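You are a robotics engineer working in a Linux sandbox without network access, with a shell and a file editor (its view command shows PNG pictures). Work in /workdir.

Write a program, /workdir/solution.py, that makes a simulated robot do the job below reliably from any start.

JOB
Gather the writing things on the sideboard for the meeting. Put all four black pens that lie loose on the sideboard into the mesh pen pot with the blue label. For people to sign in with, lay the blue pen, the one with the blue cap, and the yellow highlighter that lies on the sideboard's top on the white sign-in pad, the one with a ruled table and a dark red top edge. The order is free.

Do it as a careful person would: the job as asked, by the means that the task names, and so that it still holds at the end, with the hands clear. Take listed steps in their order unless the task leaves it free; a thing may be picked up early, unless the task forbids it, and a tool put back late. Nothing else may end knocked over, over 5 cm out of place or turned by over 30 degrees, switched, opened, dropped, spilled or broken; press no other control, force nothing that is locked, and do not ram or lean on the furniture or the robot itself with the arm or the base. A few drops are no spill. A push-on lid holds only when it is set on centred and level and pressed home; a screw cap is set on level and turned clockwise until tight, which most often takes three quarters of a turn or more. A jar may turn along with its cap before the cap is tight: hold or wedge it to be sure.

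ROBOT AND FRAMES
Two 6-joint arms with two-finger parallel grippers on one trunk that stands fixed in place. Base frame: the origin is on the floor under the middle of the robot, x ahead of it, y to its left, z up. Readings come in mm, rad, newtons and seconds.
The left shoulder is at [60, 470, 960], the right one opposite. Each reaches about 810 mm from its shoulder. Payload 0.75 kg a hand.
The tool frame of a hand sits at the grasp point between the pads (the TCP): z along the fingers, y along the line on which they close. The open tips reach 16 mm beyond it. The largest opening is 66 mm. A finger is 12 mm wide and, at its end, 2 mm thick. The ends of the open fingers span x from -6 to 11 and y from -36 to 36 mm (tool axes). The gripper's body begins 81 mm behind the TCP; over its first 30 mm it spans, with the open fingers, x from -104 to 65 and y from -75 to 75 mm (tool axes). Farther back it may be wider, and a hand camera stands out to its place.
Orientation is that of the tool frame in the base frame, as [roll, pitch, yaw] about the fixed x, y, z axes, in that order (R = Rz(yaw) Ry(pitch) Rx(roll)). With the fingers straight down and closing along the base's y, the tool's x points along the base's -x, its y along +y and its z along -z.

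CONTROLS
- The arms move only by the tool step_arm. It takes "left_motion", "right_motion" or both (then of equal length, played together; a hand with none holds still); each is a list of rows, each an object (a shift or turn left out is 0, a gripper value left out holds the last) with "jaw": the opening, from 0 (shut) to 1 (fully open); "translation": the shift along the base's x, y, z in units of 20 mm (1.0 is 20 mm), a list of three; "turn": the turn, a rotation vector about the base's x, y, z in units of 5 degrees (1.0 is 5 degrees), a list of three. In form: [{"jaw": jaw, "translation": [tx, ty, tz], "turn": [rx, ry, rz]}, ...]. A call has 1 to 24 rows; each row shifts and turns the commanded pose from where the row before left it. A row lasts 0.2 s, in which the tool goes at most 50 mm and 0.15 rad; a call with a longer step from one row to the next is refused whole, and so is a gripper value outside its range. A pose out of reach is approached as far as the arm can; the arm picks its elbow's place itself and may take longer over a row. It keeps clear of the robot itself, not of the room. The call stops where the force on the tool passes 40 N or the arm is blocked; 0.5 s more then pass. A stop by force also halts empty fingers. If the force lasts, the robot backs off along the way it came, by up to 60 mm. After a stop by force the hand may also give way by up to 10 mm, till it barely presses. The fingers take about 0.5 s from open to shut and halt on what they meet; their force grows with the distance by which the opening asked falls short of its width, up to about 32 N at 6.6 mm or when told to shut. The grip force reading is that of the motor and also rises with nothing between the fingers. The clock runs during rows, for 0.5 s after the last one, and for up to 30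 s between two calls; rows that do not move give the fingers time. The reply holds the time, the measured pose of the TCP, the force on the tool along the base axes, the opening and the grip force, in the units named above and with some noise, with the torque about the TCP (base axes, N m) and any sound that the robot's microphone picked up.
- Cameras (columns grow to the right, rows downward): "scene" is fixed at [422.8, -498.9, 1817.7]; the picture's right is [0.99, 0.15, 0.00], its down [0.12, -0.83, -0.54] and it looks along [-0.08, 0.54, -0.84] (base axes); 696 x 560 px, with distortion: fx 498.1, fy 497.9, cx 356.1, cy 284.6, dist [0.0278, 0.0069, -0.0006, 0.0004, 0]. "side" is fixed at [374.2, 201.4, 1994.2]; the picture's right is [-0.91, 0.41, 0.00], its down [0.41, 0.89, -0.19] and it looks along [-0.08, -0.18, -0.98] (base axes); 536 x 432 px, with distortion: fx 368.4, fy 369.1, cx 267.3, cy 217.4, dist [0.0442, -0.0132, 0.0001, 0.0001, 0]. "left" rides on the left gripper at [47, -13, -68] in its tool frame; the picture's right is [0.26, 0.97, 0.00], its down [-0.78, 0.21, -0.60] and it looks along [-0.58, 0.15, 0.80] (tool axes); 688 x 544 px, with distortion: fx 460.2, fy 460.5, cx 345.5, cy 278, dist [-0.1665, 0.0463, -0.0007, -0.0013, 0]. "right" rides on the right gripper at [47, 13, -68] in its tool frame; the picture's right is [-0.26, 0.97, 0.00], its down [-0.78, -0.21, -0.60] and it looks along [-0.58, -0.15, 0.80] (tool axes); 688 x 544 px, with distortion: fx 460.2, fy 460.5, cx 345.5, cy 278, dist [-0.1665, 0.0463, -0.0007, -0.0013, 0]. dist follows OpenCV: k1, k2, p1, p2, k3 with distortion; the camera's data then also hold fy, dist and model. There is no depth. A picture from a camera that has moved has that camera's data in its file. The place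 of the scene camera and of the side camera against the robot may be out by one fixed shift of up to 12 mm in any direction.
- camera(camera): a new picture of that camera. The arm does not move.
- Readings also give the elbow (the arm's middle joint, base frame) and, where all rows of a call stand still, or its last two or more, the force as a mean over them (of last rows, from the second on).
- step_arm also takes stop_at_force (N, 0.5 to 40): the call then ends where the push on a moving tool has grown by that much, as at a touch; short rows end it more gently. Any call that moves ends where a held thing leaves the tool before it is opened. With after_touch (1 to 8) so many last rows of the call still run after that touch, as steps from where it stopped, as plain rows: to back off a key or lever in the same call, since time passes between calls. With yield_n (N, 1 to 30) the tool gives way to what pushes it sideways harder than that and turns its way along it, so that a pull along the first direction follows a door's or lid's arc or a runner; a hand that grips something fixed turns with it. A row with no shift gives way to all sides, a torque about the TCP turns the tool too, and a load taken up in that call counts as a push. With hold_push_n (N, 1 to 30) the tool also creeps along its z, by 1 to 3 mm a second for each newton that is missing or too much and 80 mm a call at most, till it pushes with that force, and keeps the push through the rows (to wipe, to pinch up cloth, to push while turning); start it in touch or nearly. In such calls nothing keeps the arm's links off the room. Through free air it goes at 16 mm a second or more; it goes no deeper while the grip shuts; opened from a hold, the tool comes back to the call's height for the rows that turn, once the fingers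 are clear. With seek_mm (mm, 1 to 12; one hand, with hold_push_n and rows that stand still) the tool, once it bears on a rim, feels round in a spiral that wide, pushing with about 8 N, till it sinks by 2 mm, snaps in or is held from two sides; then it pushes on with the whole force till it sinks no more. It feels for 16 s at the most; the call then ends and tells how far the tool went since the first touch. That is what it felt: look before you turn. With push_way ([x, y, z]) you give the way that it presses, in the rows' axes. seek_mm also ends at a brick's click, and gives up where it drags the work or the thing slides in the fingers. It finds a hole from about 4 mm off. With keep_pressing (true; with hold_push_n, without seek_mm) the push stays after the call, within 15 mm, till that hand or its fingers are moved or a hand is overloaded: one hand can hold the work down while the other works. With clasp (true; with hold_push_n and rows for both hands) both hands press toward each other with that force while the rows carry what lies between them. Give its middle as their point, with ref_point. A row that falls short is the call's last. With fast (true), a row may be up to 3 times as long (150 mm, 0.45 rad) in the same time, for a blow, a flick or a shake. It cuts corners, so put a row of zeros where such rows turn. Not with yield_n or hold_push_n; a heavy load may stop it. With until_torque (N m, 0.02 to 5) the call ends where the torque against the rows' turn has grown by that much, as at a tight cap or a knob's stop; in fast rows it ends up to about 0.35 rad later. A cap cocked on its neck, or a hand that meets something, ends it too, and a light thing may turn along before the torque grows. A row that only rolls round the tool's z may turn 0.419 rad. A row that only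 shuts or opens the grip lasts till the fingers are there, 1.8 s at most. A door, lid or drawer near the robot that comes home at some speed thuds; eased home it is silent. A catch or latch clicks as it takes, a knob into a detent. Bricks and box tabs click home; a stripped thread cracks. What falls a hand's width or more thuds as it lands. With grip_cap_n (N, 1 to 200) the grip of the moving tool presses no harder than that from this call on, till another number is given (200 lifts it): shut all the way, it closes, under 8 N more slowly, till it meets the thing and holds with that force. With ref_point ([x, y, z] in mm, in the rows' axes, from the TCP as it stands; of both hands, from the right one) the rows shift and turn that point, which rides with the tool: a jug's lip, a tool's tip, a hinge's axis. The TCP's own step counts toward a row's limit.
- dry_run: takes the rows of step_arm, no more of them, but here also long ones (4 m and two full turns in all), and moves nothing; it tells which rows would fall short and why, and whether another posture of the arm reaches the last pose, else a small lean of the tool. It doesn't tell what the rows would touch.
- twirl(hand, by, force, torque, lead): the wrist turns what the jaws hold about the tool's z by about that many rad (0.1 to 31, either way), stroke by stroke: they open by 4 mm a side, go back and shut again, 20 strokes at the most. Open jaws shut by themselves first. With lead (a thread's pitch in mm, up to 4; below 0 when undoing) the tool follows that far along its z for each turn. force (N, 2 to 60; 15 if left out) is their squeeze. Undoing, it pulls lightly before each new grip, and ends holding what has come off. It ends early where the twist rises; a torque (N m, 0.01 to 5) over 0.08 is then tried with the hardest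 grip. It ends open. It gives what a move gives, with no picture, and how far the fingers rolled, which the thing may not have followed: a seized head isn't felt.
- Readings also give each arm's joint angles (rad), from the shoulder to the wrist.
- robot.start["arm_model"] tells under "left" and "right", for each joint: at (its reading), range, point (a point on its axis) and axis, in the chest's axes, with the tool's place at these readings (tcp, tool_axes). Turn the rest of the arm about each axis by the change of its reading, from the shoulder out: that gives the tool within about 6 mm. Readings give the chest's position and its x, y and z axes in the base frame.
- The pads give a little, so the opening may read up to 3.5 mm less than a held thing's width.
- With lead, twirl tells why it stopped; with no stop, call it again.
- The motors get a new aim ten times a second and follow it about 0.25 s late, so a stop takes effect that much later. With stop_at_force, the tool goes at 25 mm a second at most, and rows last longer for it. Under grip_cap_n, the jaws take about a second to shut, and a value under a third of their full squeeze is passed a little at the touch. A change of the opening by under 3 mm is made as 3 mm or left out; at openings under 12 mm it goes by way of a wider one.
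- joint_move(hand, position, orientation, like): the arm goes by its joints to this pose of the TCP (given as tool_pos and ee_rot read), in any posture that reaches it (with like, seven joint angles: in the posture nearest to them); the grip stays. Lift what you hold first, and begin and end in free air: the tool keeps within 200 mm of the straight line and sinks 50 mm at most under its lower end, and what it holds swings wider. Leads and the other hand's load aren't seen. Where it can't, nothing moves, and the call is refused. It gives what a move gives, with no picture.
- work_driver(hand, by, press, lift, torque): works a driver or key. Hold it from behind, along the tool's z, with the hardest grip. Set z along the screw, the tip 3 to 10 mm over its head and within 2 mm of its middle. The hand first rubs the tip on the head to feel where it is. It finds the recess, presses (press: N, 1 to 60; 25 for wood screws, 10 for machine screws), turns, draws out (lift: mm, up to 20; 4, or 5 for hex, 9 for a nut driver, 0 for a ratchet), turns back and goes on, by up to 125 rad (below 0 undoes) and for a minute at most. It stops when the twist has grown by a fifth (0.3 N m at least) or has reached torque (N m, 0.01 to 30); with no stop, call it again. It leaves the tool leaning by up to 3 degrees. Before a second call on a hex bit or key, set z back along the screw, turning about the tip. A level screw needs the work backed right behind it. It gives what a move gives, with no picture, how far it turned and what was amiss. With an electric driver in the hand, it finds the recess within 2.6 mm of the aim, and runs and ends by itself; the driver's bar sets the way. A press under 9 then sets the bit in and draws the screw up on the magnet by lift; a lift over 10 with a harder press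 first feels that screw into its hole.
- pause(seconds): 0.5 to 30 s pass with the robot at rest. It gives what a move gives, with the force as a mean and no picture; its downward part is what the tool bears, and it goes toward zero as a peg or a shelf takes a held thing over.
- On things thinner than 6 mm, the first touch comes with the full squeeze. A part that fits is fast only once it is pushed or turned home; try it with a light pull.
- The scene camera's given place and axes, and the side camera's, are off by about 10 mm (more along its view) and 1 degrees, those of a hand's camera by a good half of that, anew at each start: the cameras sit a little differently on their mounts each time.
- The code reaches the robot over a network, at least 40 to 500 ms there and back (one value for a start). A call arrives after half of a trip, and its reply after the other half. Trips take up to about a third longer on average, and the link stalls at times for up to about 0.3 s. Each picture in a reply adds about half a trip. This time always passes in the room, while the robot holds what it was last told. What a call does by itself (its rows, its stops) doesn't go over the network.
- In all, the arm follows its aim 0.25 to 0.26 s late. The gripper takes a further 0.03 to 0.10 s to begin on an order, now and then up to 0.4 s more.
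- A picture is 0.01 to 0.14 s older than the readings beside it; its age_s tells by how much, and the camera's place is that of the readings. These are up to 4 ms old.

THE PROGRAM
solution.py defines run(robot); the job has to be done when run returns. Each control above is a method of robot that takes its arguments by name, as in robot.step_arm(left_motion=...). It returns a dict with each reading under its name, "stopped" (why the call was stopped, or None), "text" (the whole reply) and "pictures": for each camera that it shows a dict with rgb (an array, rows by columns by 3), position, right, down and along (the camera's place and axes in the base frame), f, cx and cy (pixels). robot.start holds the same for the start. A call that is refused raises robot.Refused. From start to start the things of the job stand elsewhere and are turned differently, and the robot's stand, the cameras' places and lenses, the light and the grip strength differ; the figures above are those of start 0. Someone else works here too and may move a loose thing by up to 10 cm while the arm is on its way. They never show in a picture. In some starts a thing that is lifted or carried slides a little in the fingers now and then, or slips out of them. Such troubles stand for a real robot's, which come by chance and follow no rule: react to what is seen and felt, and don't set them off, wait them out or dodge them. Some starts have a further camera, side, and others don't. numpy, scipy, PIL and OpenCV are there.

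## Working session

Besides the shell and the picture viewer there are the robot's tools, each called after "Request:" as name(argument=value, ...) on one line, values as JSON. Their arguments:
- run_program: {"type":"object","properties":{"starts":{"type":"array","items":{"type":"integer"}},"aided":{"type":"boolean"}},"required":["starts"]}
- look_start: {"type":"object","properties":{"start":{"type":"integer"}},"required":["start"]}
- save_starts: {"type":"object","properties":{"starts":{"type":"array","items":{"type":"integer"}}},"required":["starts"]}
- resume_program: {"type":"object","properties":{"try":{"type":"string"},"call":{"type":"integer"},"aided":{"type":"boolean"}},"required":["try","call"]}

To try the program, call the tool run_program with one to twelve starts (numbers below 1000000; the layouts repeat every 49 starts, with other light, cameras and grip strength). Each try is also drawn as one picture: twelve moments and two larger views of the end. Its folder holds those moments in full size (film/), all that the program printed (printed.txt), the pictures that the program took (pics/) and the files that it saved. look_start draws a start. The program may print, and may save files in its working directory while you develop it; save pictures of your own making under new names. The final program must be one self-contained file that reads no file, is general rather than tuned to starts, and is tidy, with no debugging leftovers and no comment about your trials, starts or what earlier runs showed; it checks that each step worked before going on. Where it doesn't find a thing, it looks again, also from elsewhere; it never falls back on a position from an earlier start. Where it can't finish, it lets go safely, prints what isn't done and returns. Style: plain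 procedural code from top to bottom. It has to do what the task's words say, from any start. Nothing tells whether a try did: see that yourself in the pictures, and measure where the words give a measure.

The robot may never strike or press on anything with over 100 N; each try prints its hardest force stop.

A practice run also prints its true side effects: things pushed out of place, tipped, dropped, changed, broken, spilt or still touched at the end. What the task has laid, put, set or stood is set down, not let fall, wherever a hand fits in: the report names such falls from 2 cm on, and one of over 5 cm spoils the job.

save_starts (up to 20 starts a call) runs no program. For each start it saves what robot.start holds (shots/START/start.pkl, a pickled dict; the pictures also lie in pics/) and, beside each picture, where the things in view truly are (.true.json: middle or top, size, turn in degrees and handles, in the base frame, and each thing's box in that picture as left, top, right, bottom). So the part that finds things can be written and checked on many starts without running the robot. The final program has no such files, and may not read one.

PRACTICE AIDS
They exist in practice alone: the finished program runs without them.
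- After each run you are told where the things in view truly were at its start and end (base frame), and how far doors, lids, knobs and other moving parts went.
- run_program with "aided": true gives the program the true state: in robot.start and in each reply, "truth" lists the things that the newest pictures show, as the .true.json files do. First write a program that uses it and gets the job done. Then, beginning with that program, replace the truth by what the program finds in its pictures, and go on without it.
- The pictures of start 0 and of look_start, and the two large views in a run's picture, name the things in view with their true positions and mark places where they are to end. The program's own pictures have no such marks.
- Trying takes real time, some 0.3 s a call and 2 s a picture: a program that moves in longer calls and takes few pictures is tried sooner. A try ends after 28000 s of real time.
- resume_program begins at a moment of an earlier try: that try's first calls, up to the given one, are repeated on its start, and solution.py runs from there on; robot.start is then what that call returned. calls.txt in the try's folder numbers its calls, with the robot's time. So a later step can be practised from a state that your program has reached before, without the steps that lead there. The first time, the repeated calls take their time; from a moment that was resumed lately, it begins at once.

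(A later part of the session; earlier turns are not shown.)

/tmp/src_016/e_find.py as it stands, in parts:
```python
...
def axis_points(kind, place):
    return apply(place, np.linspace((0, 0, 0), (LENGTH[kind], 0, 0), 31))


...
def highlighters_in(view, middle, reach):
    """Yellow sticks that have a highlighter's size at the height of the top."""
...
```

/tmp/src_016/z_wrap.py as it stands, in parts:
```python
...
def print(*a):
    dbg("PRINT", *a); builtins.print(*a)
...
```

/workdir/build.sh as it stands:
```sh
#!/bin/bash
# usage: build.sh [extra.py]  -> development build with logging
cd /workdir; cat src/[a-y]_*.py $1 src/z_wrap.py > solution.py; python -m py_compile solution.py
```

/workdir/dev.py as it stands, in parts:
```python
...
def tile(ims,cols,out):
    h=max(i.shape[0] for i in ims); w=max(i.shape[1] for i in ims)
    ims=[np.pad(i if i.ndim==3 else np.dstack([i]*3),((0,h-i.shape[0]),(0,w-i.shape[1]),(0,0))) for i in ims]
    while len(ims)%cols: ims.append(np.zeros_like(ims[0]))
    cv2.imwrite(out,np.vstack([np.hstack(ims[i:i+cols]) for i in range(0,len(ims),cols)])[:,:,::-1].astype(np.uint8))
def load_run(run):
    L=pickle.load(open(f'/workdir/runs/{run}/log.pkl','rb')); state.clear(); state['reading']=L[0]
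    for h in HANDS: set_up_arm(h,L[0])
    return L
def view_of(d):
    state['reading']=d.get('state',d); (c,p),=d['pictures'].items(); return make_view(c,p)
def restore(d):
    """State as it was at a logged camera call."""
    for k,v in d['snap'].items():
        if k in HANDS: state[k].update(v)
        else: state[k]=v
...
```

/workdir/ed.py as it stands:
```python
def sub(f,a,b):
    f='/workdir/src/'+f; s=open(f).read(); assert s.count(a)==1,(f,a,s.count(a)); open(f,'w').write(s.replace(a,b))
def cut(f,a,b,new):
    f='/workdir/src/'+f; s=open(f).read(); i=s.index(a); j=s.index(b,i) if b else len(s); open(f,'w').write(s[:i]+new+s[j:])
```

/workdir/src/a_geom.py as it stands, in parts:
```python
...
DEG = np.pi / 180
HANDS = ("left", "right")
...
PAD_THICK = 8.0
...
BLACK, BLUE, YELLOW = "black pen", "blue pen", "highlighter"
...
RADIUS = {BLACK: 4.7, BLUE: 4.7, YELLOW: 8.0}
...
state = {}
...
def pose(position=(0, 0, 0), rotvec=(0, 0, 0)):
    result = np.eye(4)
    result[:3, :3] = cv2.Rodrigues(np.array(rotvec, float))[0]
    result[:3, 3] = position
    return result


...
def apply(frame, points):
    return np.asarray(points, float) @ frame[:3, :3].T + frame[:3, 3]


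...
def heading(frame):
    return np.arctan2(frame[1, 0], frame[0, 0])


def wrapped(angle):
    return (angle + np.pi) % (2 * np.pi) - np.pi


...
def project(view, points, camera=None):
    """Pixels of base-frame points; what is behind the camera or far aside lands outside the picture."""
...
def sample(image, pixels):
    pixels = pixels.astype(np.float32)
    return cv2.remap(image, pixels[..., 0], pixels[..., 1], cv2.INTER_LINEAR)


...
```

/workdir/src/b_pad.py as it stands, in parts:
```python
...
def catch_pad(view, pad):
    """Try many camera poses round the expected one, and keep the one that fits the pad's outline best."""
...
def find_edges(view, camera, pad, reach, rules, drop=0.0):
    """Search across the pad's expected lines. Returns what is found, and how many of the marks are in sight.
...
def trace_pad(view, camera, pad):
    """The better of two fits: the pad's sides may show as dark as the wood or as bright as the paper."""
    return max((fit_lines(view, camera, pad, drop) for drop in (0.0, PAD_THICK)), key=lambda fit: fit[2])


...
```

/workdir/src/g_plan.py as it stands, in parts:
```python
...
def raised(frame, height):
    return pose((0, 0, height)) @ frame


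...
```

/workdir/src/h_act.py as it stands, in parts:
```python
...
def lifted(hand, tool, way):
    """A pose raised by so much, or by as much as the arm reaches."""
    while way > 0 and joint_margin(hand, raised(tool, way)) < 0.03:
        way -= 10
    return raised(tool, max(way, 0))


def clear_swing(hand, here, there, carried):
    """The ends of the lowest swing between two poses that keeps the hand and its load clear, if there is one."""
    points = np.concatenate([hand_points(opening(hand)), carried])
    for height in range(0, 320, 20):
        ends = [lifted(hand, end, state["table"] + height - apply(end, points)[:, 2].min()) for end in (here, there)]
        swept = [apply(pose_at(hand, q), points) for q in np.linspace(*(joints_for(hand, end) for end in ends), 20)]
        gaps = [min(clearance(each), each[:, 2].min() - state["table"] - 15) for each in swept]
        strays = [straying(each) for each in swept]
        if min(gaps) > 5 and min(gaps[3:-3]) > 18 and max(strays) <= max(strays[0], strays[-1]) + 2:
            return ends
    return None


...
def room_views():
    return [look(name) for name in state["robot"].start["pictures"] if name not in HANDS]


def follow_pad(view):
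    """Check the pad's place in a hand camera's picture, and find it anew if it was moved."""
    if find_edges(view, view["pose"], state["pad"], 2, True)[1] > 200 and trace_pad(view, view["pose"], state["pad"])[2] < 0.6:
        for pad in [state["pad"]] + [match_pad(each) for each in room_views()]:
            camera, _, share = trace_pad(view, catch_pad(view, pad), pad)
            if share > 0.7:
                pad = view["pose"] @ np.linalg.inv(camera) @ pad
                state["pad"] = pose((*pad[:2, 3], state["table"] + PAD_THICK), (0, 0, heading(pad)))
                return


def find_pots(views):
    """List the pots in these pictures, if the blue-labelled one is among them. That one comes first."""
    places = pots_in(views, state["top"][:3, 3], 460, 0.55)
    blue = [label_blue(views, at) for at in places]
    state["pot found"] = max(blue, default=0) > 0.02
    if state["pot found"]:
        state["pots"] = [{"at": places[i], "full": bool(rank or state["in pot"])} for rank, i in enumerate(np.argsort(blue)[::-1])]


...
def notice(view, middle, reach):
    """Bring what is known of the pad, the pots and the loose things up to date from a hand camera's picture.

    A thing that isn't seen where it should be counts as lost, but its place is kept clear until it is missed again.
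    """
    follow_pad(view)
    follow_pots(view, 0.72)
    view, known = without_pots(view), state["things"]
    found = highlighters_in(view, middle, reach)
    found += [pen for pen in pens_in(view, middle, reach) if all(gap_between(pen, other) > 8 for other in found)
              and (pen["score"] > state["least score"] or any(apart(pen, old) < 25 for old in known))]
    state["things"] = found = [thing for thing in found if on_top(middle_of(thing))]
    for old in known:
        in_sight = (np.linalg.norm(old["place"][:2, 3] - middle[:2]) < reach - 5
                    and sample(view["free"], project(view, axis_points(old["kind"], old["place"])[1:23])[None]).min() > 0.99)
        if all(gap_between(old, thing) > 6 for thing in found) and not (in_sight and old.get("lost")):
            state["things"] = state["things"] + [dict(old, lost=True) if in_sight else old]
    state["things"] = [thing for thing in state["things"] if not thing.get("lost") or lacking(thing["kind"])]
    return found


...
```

```bash
cd /workdir && cp -r src /tmp/src_018 && cat > t71.py <<'E'
from dev import *
import os
rows=[]
for run in sys.argv[1:]:
    if not os.path.exists(f'runs/{run}/log.pkl'): continue
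    L=load_run(run); restore(L[-1])
    tp=[t for t in L[0]['truth'] if t['name']=='sign-in pad'][0]
    G=state['top']@pose(-np.array(tp['centre'])+(0,0,4))
    state['pad']=raised(state['top'],8); cur=tp; out=[]
    for i,d in enumerate(L):
        for t in d.get('truth') or []:
            if t['name']=='sign-in pad': cur=t
        if d['call']=='camera' and d['kw']['camera'] in HANDS and all(d['snap'][h]['tips'] is not None for h in HANDS):
            v=view_of(d)
            n=find_edges(v,v['pose'],state['pad'],2,True)[1]
            if n<100: continue
            cam,cov,share=trace_pad(v,v['pose'],state['pad'])
            p=v['pose']@np.linalg.inv(cam)@state['pad']
            true=apply(G,np.array(cur['centre'])+(0,0,4))
            e=p[:3,3]-true; dy=wrapped(heading(p)-heading(state['top']))/DEG-(cur['yaw']+90)
            dist=np.linalg.norm(v['pose'][:3,3]-p[:3,3])
            rows.append((n,share,*e,dy,dist,*(true-state['top'][:3,3])[:2]))
            out.append(f"{i} {v['hand'][0]} n{n} s{share:.2f} d{dist:.0f} err {e.round(1)} {dy:.1f} true {(true-state['top'][:3,3])[:2].round(0)}")
    if '-v' in os.environ.get('V',''): print(run); print('\n'.join(out))
    del L
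r=np.array(rows); np.save('/tmp/padrows.npy',r)
for lo,hi in((100,200),(200,300),(300,1000)):
  for s0,s1 in((0,.6),(.6,.8),(.8,.9),(.9,2)):
    m=(r[:,0]>=lo)&(r[:,0]<hi)&(r[:,1]>=s0)&(r[:,1]<s1)&(r[:,6]<420)
    if m.any(): print(lo,s0,m.sum(),'xy',np.percentile(np.hypot(r[m,2],r[m,3]),[50,90,100]).round(1),'y',np.percentile(abs(r[m,3]),[50,90,100]).round(1),'z',np.percentile(abs(r[m,4]),[50,90,100]).round(1),'yaw',np.percentile(abs(r[m,5]),[50,90,100]).round(1))
E
V=-v python t71.py 018_start65; python t71.py $(ls runs | grep "01[78]")
```

```text
018_start65
35 l n406 s0.97 d424 err [-1.6 -1.2  1.5] 0.0 true [0. 0.]
44 r n407 s1.00 d326 err [ 1.9 -0.3  0.6] 0.2 true [0. 0.]
46 r n524 s1.00 d310 err [ 1.3 -0.9 -0. ] 0.1 true [0. 0.]
48 r n186 s1.00 d338 err [ 0.7 -1.7 -0.6] 0.0 true [0. 0.]
51 r n103 s0.99 d251 err [ 0.7 -1.6 -1.6] 0.1 true [0. 0.]
52 l n390 s0.98 d420 err [-1.6 -1.2  1.5] 0.0 true [0. 0.]
69 r n329 s0.98 d231 err [ 1.1 -1.2 -1. ] 0.1 true [0. 0.]
72 l n383 s0.90 d418 err [-2.1 -1.1  1.7] 0.0 true [0. 0.]
89 r n398 s0.96 d229 err [ 1.3 -0.3 -0.7] 0.0 true [0. 0.]
93 l n384 s0.88 d416 err [-1.5 -0.1  1.5] -0.0 true [0. 0.]
110 r n403 s0.91 d198 err [-2.  -1.3 -0.4] 0.1 true [0. 1.]
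113 l n384 s0.80 d416 err [-1.3 -1.   1.6] 0.0 true [0. 1.]
130 r n333 s0.92 d180 err [-3.1 -0.3 -0.8] 0.1 true [1. 2.]
133 r n369 s0.92 d241 err [ 0.7 -0.1 -0.4] -0.0 true [1. 2.]
134 l n385 s0.72 d415 err [-2.  -0.3  1.6] -0.0 true [1. 2.]
144 l n385 s0.82 d414 err [-1.8 -0.8  1.6] -0.1 true [1. 3.]
149 l n385 s0.81 d414 err [-2.  -1.   1.5] -0.1 true [1. 3.]
155 r n424 s0.89 d235 err [ 1.1 -0.6 -0.5] -0.1 true [1. 3.]
156 l n385 s0.69 d414 err [-1.9 -1.   1.5] -0.1 true [1. 3.]
168 l n385 s0.89 d414 err [-1.9 -1.3  1.6] -0.0 true [1. 3.]
173 l n385 s0.89 d414 err [-1.9 -1.3  1.6] -0.0 true [1. 3.]
179 r n317 s0.93 d245 err [ 1.3 -0.9 -0.9] -0.0 true [1. 3.]
180 l n385 s0.88 d414 err [-1.8 -1.4  1.6] -0.0 true [1. 3.]
192 l n385 s0.96 d414 err [-1.5 -1.2  1.7] -0.1 true [1. 4.]
197 l n385 s0.95 d414 err [-1.5 -1.2  1.7] -0.1 true [1. 4.]
203 r n420 s0.98 d257 err [ 1.5 -0.5 -0.4] -0.1 true [1. 4.]
204 l n385 s0.76 d414 err [-1.4 -1.3  1.5] -0.1 true [1. 4.]
216 l n385 s0.98 d414 err [-2.4 -0.9  1.7] -0.1 true [2. 4.]
221 l n385 s0.98 d414 err [-2.4 -0.9  1.7] -0.1 true [2. 4.]
242 l n359 s0.89 d211 err [2.7 1.  0.6] -0.2 true [1. 4.]
245 r n255 s0.93 d313 err [1.8 0.5 0.2] -0.0 true [1. 4.]
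255 r n398 s0.98 d319 err [2.  0.4 1. ] 0.7 true [1. 6.]
257 r n196 s0.93 d327 err [1.3 0.5 0.9] 0.6 true [1. 6.]
267 r n404 s0.99 d326 err [2.3 1.  1. ] 0.4 true [2. 3.]
269 r n519 s0.97 d309 err [ 1.6 -0.2 -0.1] 0.3 true [2. 3.]
271 r n183 s0.99 d336 err [ 1.2 -0.9 -0.7] 0.3 true [2. 3.]
285 r n535 s0.96 d331 err [ 1.3  1.  -0.3] 0.3 true [2. 3.]
287 r n259 s0.95 d300 err [1.8 0.9 0. ] 0.4 true [2. 3.]
304 r n372 s0.95 d214 err [ 1.8 -0.8 -0.7] 0.4 true [2. 3.]
306 r n121 s0.97 d352 err [ 1.2 -1.1 -0.6] 0.3 true [2. 3.]
308 r n577 s0.96 d304 err [2.5 0.  0.8] 0.5 true [2. 3.]
100 0.9 5 xy [1.6 1.8 1.8] y [1.1 1.6 1.7] z [0.7 1.3 1.6] yaw [0.3 0.5 0.6]
200 0.9 2 xy [1.9 2.  2. ] y [0.7 0.9 0.9] z [0.1 0.2 0.2] yaw [0.2 0.4 0.4]
300 0.6 4 xy [2.  2.1 2.2] y [1.  1.2 1.3] z [1.6 1.6 1.6] yaw [0.1 0.1 0.1]
300 0.8 9 xy [2.3 2.5 2.9] y [1.  1.3 1.4] z [1.6 1.6 1.7] yaw [0.  0.1 0.2]
300 0.9 20 xy [1.9 2.5 3.1] y [0.9 1.2 1.3] z [0.8 1.7 1.7] yaw [0.1 0.4 0.7]
100 0 1 xy [47.1 47.1 47.1] y [9.5 9.5 9.5] z [19.4 19.4 19.4] yaw [0.4 0.4 0.4]
100 0.8 3 xy [1.4 1.6 1.7] y [1.1 1.3 1.4] z [0.9 1.5 1.7] yaw [0.  0.1 0.1]
100 0.9 43 xy [1.6 2.5 3.5] y [1.2 1.9 2. ] z [0.9 1.7 2.4] yaw [0.1 0.4 0.6]
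200 0.8 11 xy [2.8 4.2 4.8] y [0.8 2.  2. ] z [1.3 2.8 3. ] yaw [0.1 0.2 0.5]
200 0.9 14 xy [1.5 2.3 3.2] y [0.7 1.6 3.1] z [0.7 1.3 2.3] yaw [0.1 0.3 0.4]
300 0.6 5 xy [1.9 2.1 2.2] y [1.  1.2 1.3] z [1.5 1.6 1.6] yaw [0.  0.1 0.1]
300 0.8 20 xy [2.  2.4 2.9] y [1.  1.4 1.6] z [1.5 2.3 2.8] yaw [0.  0.2 0.3]
300 0.9 161 xy [1.3 2.2 3.1] y [0.6 1.4 2.4] z [0.8 1.6 2.8] yaw [0.1 0.3 0.7]
```

```bash
cd /workdir && python - <<'E'
from ed import *
cut('h_act.py','def follow_pad(view):','def find_pots(views):','''def pad_guesses(view):
    """Pairs of camera pose and pad's place to trace from: for a pad that has stayed, has crept, or was moved far."""
    yield view["pose"], state["pad"]
    yield catch_pad(view, state["pad"]), state["pad"]
    for pad in map(match_pad, room_views()):
        yield catch_pad(view, pad), pad


def follow_pad(view):
    """Take the pad's place from a hand camera's picture, if that shows enough of it."""
    if find_edges(view, view["pose"], state["pad"], 2, True)[1] < 180:
        return
    least = 0.68
    for camera, pad in pad_guesses(view):
        camera, _, share = trace_pad(view, camera, pad)
        if share > least:
            least, pad = share, view["pose"] @ np.linalg.inv(camera) @ pad
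            state["pad"] = pose((*pad[:2, 3], state["table"] + PAD_THICK), (0, 0, heading(pad)))
        if share > 0.8:
            return


''')
sub('h_act.py','''    for height in range(0, 320, 20):
        ends = [lifted(hand, end, state["table"] + height - apply(end, points)[:, 2].min()) for end in (here, there)]''',
'''    floor = max([state["table"] + 15] + [thing["place"][2, 3] + RADIUS[thing["kind"]] for thing in state["things"]])
    for height in range(-15, 305, 20):
        ends = [lifted(hand, end, floor + height - apply(end, points)[:, 2].min()) for end in (here, there)]''')
sub('h_act.py','each[:, 2].min() - state["table"] - 15) for each in swept]','each[:, 2].min() - floor) for each in swept]')
E
grep -n "state\[\"pad\"\]" src/*.py | grep -v z_wrap | cut -c1-170; cat fault.py; cat t67.py
```

```text
src/d_calib.py:30:    view["traced"], covariance, share = trace_pad(view, camera, state["pad"])
src/d_calib.py:44:    ahead, points = bearing(hand, state["pad"][:3, 3]), hand_points(JAW_MAX)
src/d_calib.py:45:    middle = state["pad"][:3, 3] - 25 * np.array([np.cos(ahead), np.sin(ahead), 0])
src/d_calib.py:70:        if note_pad(pictures[-1], catch_pad(pictures[-1], state["pad"])):
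src/e_find.py:106:    return (abs(apply(np.linalg.inv(state["pad"]), points)[..., :2]) < PAD_HALF - margin).all()
src/g_plan.py:56:        edge = apply(to_thing @ state["pad"], pad_marks(False)[0])
src/g_plan.py:117:    kind, to_pad = thing["kind"], np.linalg.inv(state["pad"])
src/g_plan.py:125:            yield state["pad"] @ place, inside
src/g_plan.py:150:            swing = wrapped(heading(place) - heading(state["pad"]))
src/g_plan.py:160:        off_middle = np.linalg.norm(middle_of(dict(thing, place=place)) - state["pad"][:3, 3])
src/h_act.py:94:    yield view["pose"], state["pad"]
src/h_act.py:95:    yield catch_pad(view, state["pad"]), state["pad"]
src/h_act.py:102:    if find_edges(view, view["pose"], state["pad"], 2, True)[1] < 180:
src/h_act.py:109:            state["pad"] = pose((*pad[:2, 3], state["table"] + PAD_THICK), (0, 0, heading(pad)))
src/y_main.py:7:        state["pad"] = match_pad(views[attempt % len(views)])
src/y_main.py:8:        state["top"] = raised(state["pad"], -PAD_THICK)


# development only: injected faults
_rng = None
_faults = {"slip": 0, "pivot": 0, "move": 0, "pot": 0}
_busy = [False]
def _init():
    global _rng
    if _rng is None:
        _rng = np.random.default_rng(int(abs(state["robot"].start["pictures"]["scene"]["position"][0] * 10)))
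        _faults.update(FAULTS)
_carry_out, _travel, _insert = carry_out, travel, insert
def _free_spots(thing):
    top = np.linalg.inv(state["top"])
    boxes = [(-148.5, 148.5, -105, 105), (-31, 165, -367, -293), (-150, 150, 135, 365), (-25, 45, 610, 675)]
    for _ in range(400):
        a = _rng.uniform(0, 2 * np.pi); d = _rng.uniform(35, 100) * np.array([np.cos(a), np.sin(a), 0])
        place = pose(d) @ thing["place"] @ pose((70, 0, 0), (0, 0, _rng.choice([0, _rng.uniform(-.6, .6)]))) @ pose((-70, 0, 0))
        t = dict(thing, place=place); q = apply(top, axis_points(t["kind"], place)); r = RADIUS[t["kind"]] + 5
        if any(((q[:, 0] > a - r) & (q[:, 0] < b + r) & (q[:, 1] > c - r) & (q[:, 1] < d + r)).any() for a, b, c, d in boxes): continue
        if q[15, 0] < -125 or q[:, 0].max() > 170: continue
        if any(np.linalg.norm(axis_points(t["kind"], place)[:, :2] - o["at"], axis=1).min() < 50 + r for o in state["pots"]): continue
        if any(gap_between(t, o) < 15 for o in state["things"] if o is not thing): continue
        yield place
def carry_out(plan):
    _init(); thing = plan["thing"]
    if _faults["move"] and not on_pad(middle_of(thing)) and _rng.random() < 0.5:
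        for place in itertools.islice(_free_spots(thing), 4):
            fake = plan_onto_pad(thing, [(0, place)])
            if fake and fake["merit"] > -0.3:
                _faults["move"] -= 1; _busy[0] = True
                dbg("FAULT move", _th(thing), "->", _th(dict(thing, place=place)))
                rest(other_hand(fake["hand"])); fake["thing"] = look_closely(fake); pick(fake); lay(fake); rest(fake["hand"])
                state["things"][-1] = thing; _busy[0] = False
                break
    _carry_out(plan)
def insert(plan):
    if _faults["pot"] and _rng.random() < 0.5:
        _faults["pot"] -= 1; a = _rng.uniform(0.6, 2.2); d = _rng.uniform(25, 55) * np.array([np.cos(a), np.sin(a)])
        dbg("FAULT pot belief", d); state["pots"][0]["at"] = state["pots"][0]["at"] + d
    _insert(plan)
def travel(hand, tool, carried=np.zeros((0, 3)), jaw=None):
    if len(carried) and not _busy[0]:
        robot = state["robot"]
        if _faults["slip"] and _rng.random() < 0.3:
            _faults["slip"] -= 1
            start, end = clear_way(hand, tool, carried)[0]; share = _rng.uniform(0, 0.7)
            move(hand, start); move(hand, pose_at(hand, joints_for(hand, start) * (1 - share) + share * joints_for(hand, end)), straight=False)
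            dbg("FAULT slip at", rel(true_pose(hand)[:3, 3]), share)
            robot.step_arm(**{hand + "_motion": [{"jaw": 0.5}, {}, {}, {"jaw": 0}, {}]})
        elif _faults["pivot"] and tool[2, 3] > state["table"] + 150 and _rng.random() < 0.5:
            _faults["pivot"] -= 1
            here = true_pose(hand); up = lifted(hand, here, _rng.uniform(40, 70)); move(hand, up)
            r = robot.step_arm(**{hand + "_motion": [{"jaw": 0}, {}, {}, {}]}, grip_cap_n=1)
            h = _rng.uniform(2, 5)
            for _ in range(int(_rng.integers(1, 4))):
                robot.step_arm(**{hand + "_motion": [{"translation": [0, 0, h]}, {}, {"translation": [0, 0, -h]}, {}]}, fast=True)
            r2 = robot.step_arm(**{hand + "_motion": [{"jaw": 0}, {}]}, grip_cap_n=200)
            dbg("FAULT pivot", h, r[hand + "_finger_force"], r[hand + "_opening"], r2[hand + "_finger_force"], r2[hand + "_opening"])
    _travel(hand, tool, carried, jaw)
_seen_grip = seen_grip
def seen_grip(view, tool, grip):
    g = _seen_grip(view, tool, grip); dbg("  seen grip", g is not grip, pose_gap(np.linalg.inv(grip), np.linalg.inv(g)) * (1, 1, 1, 57, 57, 57)); return g
from t27 import *
for s in map(int,sys.argv[1:]):
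    setup(s); p=state['pad'][:3,3]
    seq=[]; t=time.process_time()
    for _ in range(14):
        plan=next_plan()
        if not plan: break
        th=plan['thing']; seq.append(f"{plan['hand'][0]}{th['kind'][2]}{plan['into'][1]}{plan['merit']:.1f}"+(f"({plan['along']},{','.join(str(round(a/DEG)) for a in plan['angles'])})" if plan['into']=='pad' else ''))
        state['things']=[e for e in state['things'] if e is not th]
        if plan['into']=='pot': state['in pot']+=1; state['pots'][0]['full']=True
        else: state['things'].append(dict(th,place=plan['place']))
    print(s,p[:2],(state['pots'][0]['at']-p[:2]),' '.join(seq),left_to_do() or '',round(time.process_time()-t),flush=True)
```

```bash
cd /workdir && cat > t72.py <<'E'
from dev import *
import os,re
for run in sys.argv[1:]:
    if not os.path.exists(f'runs/{run}/log.pkl'): continue
    L=load_run(run); restore(L[-1])
    if not L[0].get('truth'): continue
    idx={int(m) for m in re.findall(r"\[(\d+) t\d+\]   notice",open(f'runs/{run}/out.txt').read())}
    tp=[t for t in L[0]['truth'] if t['name']=='sign-in pad'][0]
    G=state['top']@pose(-np.array(tp['centre'])+(0,0,4))
    state['pad']=raised(state['top'],8); cur=tp; es=[]; calls=[0]; far=0
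    def room_views():
        calls[0]+=1; return []
    t0=time.process_time()
    for i,d in enumerate(L):
        for t in d.get('truth') or []:
            if t['name']=='sign-in pad': cur=t
        if d['call']=='camera' and i in idx and d['kw']['camera'] in HANDS:
            v=view_of(d); old=state['pad']; follow_pad(v)
            true=apply(G,np.array(cur['centre'])+(0,0,4)); far=max(far,np.linalg.norm((true-state['top'][:3,3])[:2]))
            if state['pad'] is not old: es.append((*(state['pad'][:2,3]-true[:2]),wrapped(heading(state['pad'])-heading(state['top']))/DEG-(cur['yaw']+90)))
    es=np.array(es); print(run,len(idx),len(es),'max err',abs(es).max(0).round(1) if len(es) else None,'room',calls,'moved',round(far),'cpu',round(time.process_time()-t0,1),flush=True)
    del L
E
python t72.py $(ls runs | grep "01[1-8]")
```

```text
011_start0 0 0 max err None room [0] moved 0 cpu 0.0
011_start12 16 6 max err [1.6 2.3 0.1] room [0] moved 0 cpu 1.5Traceback (most recent call last):
  File "/workdir/t72.py", line 18, in <module>
    v=view_of(d); old=state['pad']; follow_pad(v)
                                    ~~~~~~~~~~^^^
  File "sol", line 1116, in follow_pad
  File "sol", line 1107, in pad_guesses
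  File "sol", line 1100, in room_views
KeyError: 'robot'
```

```bash
cd /workdir && sed -i 's/^    t0=time.process_time()/    import dev; dev.room_views=room_views; t0=time.process_time()/' t72.py && python t72.py $(ls runs | grep "01[1-8]")
```

```text
011_start0 0 0 max err None room [0] moved 0 cpu 0.0
011_start12 16 6 max err [1.6 2.3 0.1] room [0] moved 0 cpu 1.6
011_start34 30 17 max err [2.9 1.3 0.3] room [1] moved 2 cpu 4.3
011_start37 106 39 max err [1.3 1.4 0.1] room [1] moved 0 cpu 9.8
011_start38 24 9 max err [1.7 2.8 0.3] room [0] moved 1 cpu 1.9
011_start9 20 10 max err [2.6 1.8 0.1] room [0] moved 1 cpu 2.1
012_start0 20 11 max err [4.3 2.  0.2] room [0] moved 0 cpu 2.3
012_start1019 20 10 max err [2.6 2.8 0.2] room [0] moved 1 cpu 2.0
012_start103 20 11 max err [2.6 1.6 0.1] room [0] moved 1 cpu 2.0
012_start37 24 14 max err [3.7 1.1 0.6] room [2] moved 4 cpu 3.3
012_start59 18 8 max err [2.3 1.3 0.3] room [0] moved 1 cpu 1.9
012_start73 20 11 max err [2.3 1.7 0.3] room [0] moved 1 cpu 2.1
014_start2 26 12 max err [2.4 2.3 0.1] room [0] moved 1 cpu 2.4
014_start3 22 10 max err [2.2 1.2 0.1] room [0] moved 1 cpu 2.1
014_start5 26 9 max err [2.6 2.5 0.4] room [0] moved 2 cpu 2.2
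014_start8 26 12 max err [2.2 1.7 0.1] room [0] moved 1 cpu 2.8
016_start10 45 15 max err [2.2 1.6 0.2] room [1] moved 50 cpu 4.5
016_start19 32 18 max err [2.5 1.6 0.2] room [0] moved 3 cpu 3.6
016_start21 30 13 max err [1.7 1.7 0.1] room [0] moved 1 cpu 2.9
016_start25 22 9 max err [1.7 1.3 0.2] room [0] moved 1 cpu 2.2
017_start101 18 9 max err [1.8 1.5 0.4] room [0] moved 2 cpu 1.9
017_start102 26 15 max err [1.2 1.5 0.1] room [0] moved 1 cpu 3.5
017_start111 20 10 max err [2.9 1.3 0.3] room [0] moved 1 cpu 2.2
017_start70 18 8 max err [1.3 1.2 0.1] room [0] moved 1 cpu 1.9
017_start80 22 13 max err [2.7 1.5 0.1] room [0] moved 1 cpu 2.9
017_start83 24 15 max err [3.4 2.2 0.4] room [0] moved 7 cpu 3.3
017_start86 26 16 max err [3.7 2.  0.1] room [2] moved 0 cpu 4.8
018_start108 18 9 max err [2.3 1.6 0.1] room [0] moved 1 cpu 2.3
018_start122 20 11 max err [2.7 1.2 0.5] room [0] moved 1 cpu 2.5
018_start135 24 14 max err [4.7 1.2 0.5] room [0] moved 3 cpu 3.5
018_start50 20 11 max err [1.8 2.  0.3] room [0] moved 1 cpu 2.3
018_start65 35 21 max err [3.1 1.7 0.7] room [0] moved 6 cpu 4.8
018_start78 22 13 max err [2.4 1.6 0.2] room [0] moved 4 cpu 2.8
018_start87 20 11 max err [2.8 3.1 0.2] room [0] moved 1 cpu 2.3
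```

```bash
cd /workdir && cat > t73.py <<'E'
from dev import *
L=load_run('018_start65'); restore(L[-1]); ims=[]
for i in (267,269,285,308):
    v=view_of(L[i]); ims.append((v['rgb']*(0.5+0.5*v['free'][...,None])).astype(np.uint8))
    print(i,len(highlighters_in(v,apply(state['top'],(-50,0,0)),180)))
tile(ims,2,'/tmp/a.png')
E
python t73.py
```

```text
267 0
269 0
285 1
308 1
```

View /tmp/a.png

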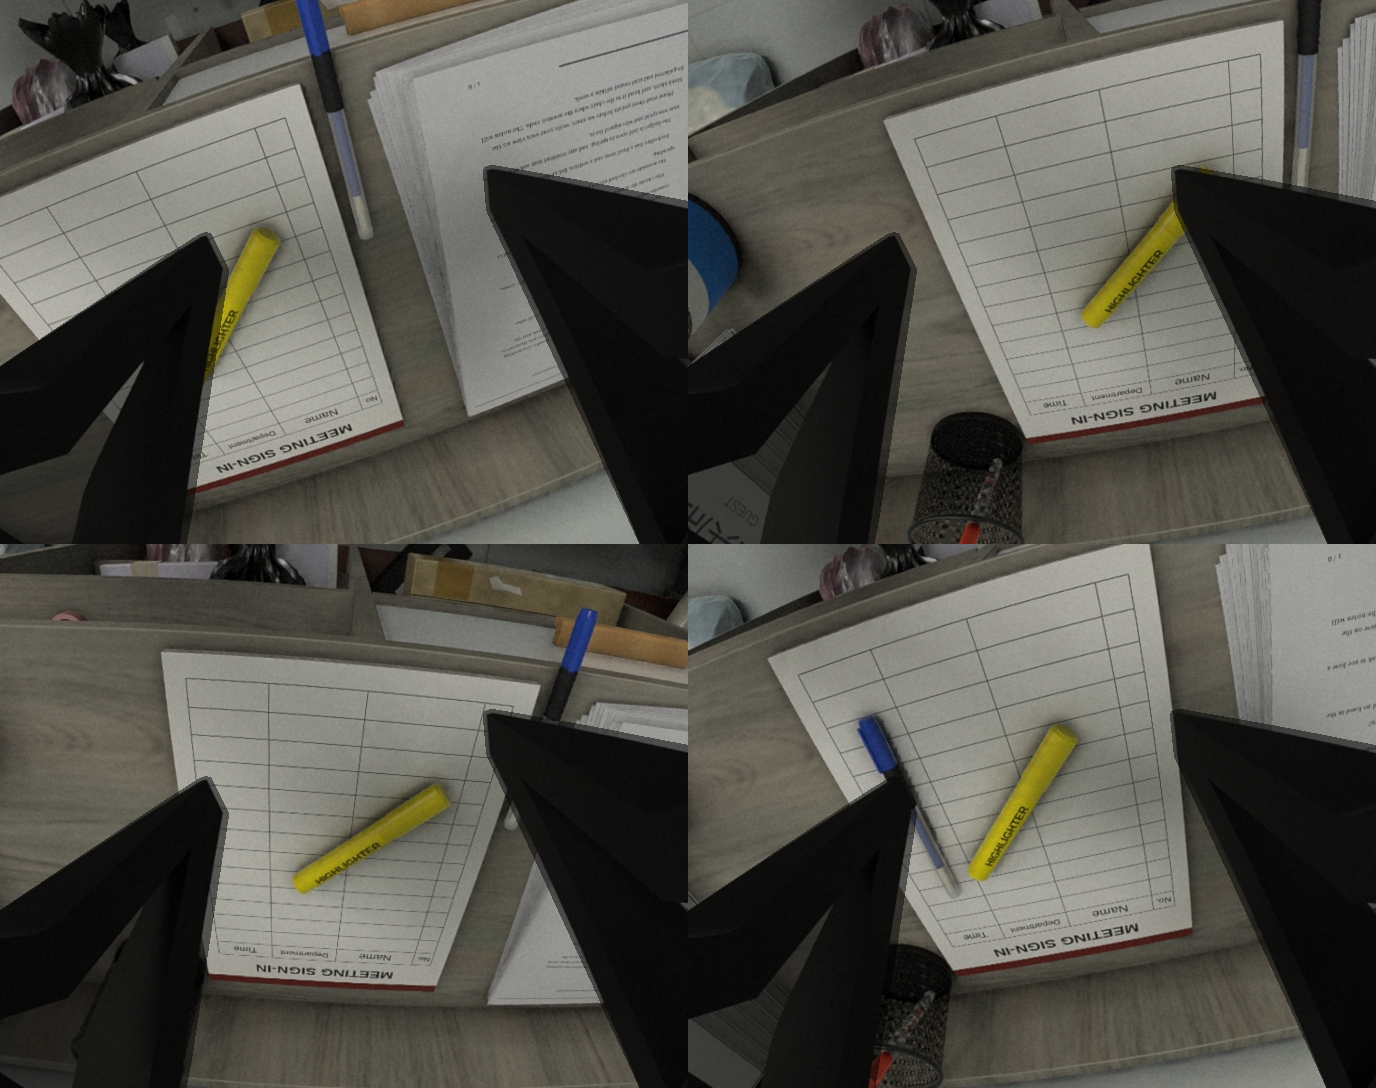

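```bash
cd /workdir && python - <<'E'
from ed import *
sub('h_act.py','''        in_sight = (np.linalg.norm(old["place"][:2, 3] - middle[:2]) < reach - 5
                    and sample(view["free"], project(view, axis_points(old["kind"], old["place"])[1:23])[None]).min() > 0.99)
''','''        telling = axis_points(old["kind"], old["place"])[slice(None) if old["kind"] == YELLOW else slice(1, 23)]
        in_sight = (np.linalg.norm(old["place"][:2, 3] - middle[:2]) < reach - 5
                    and sample(view["free"], project(view, telling)[None]).min() > 0.99)
''')
E
./build.sh
```

```text
(no output)
```

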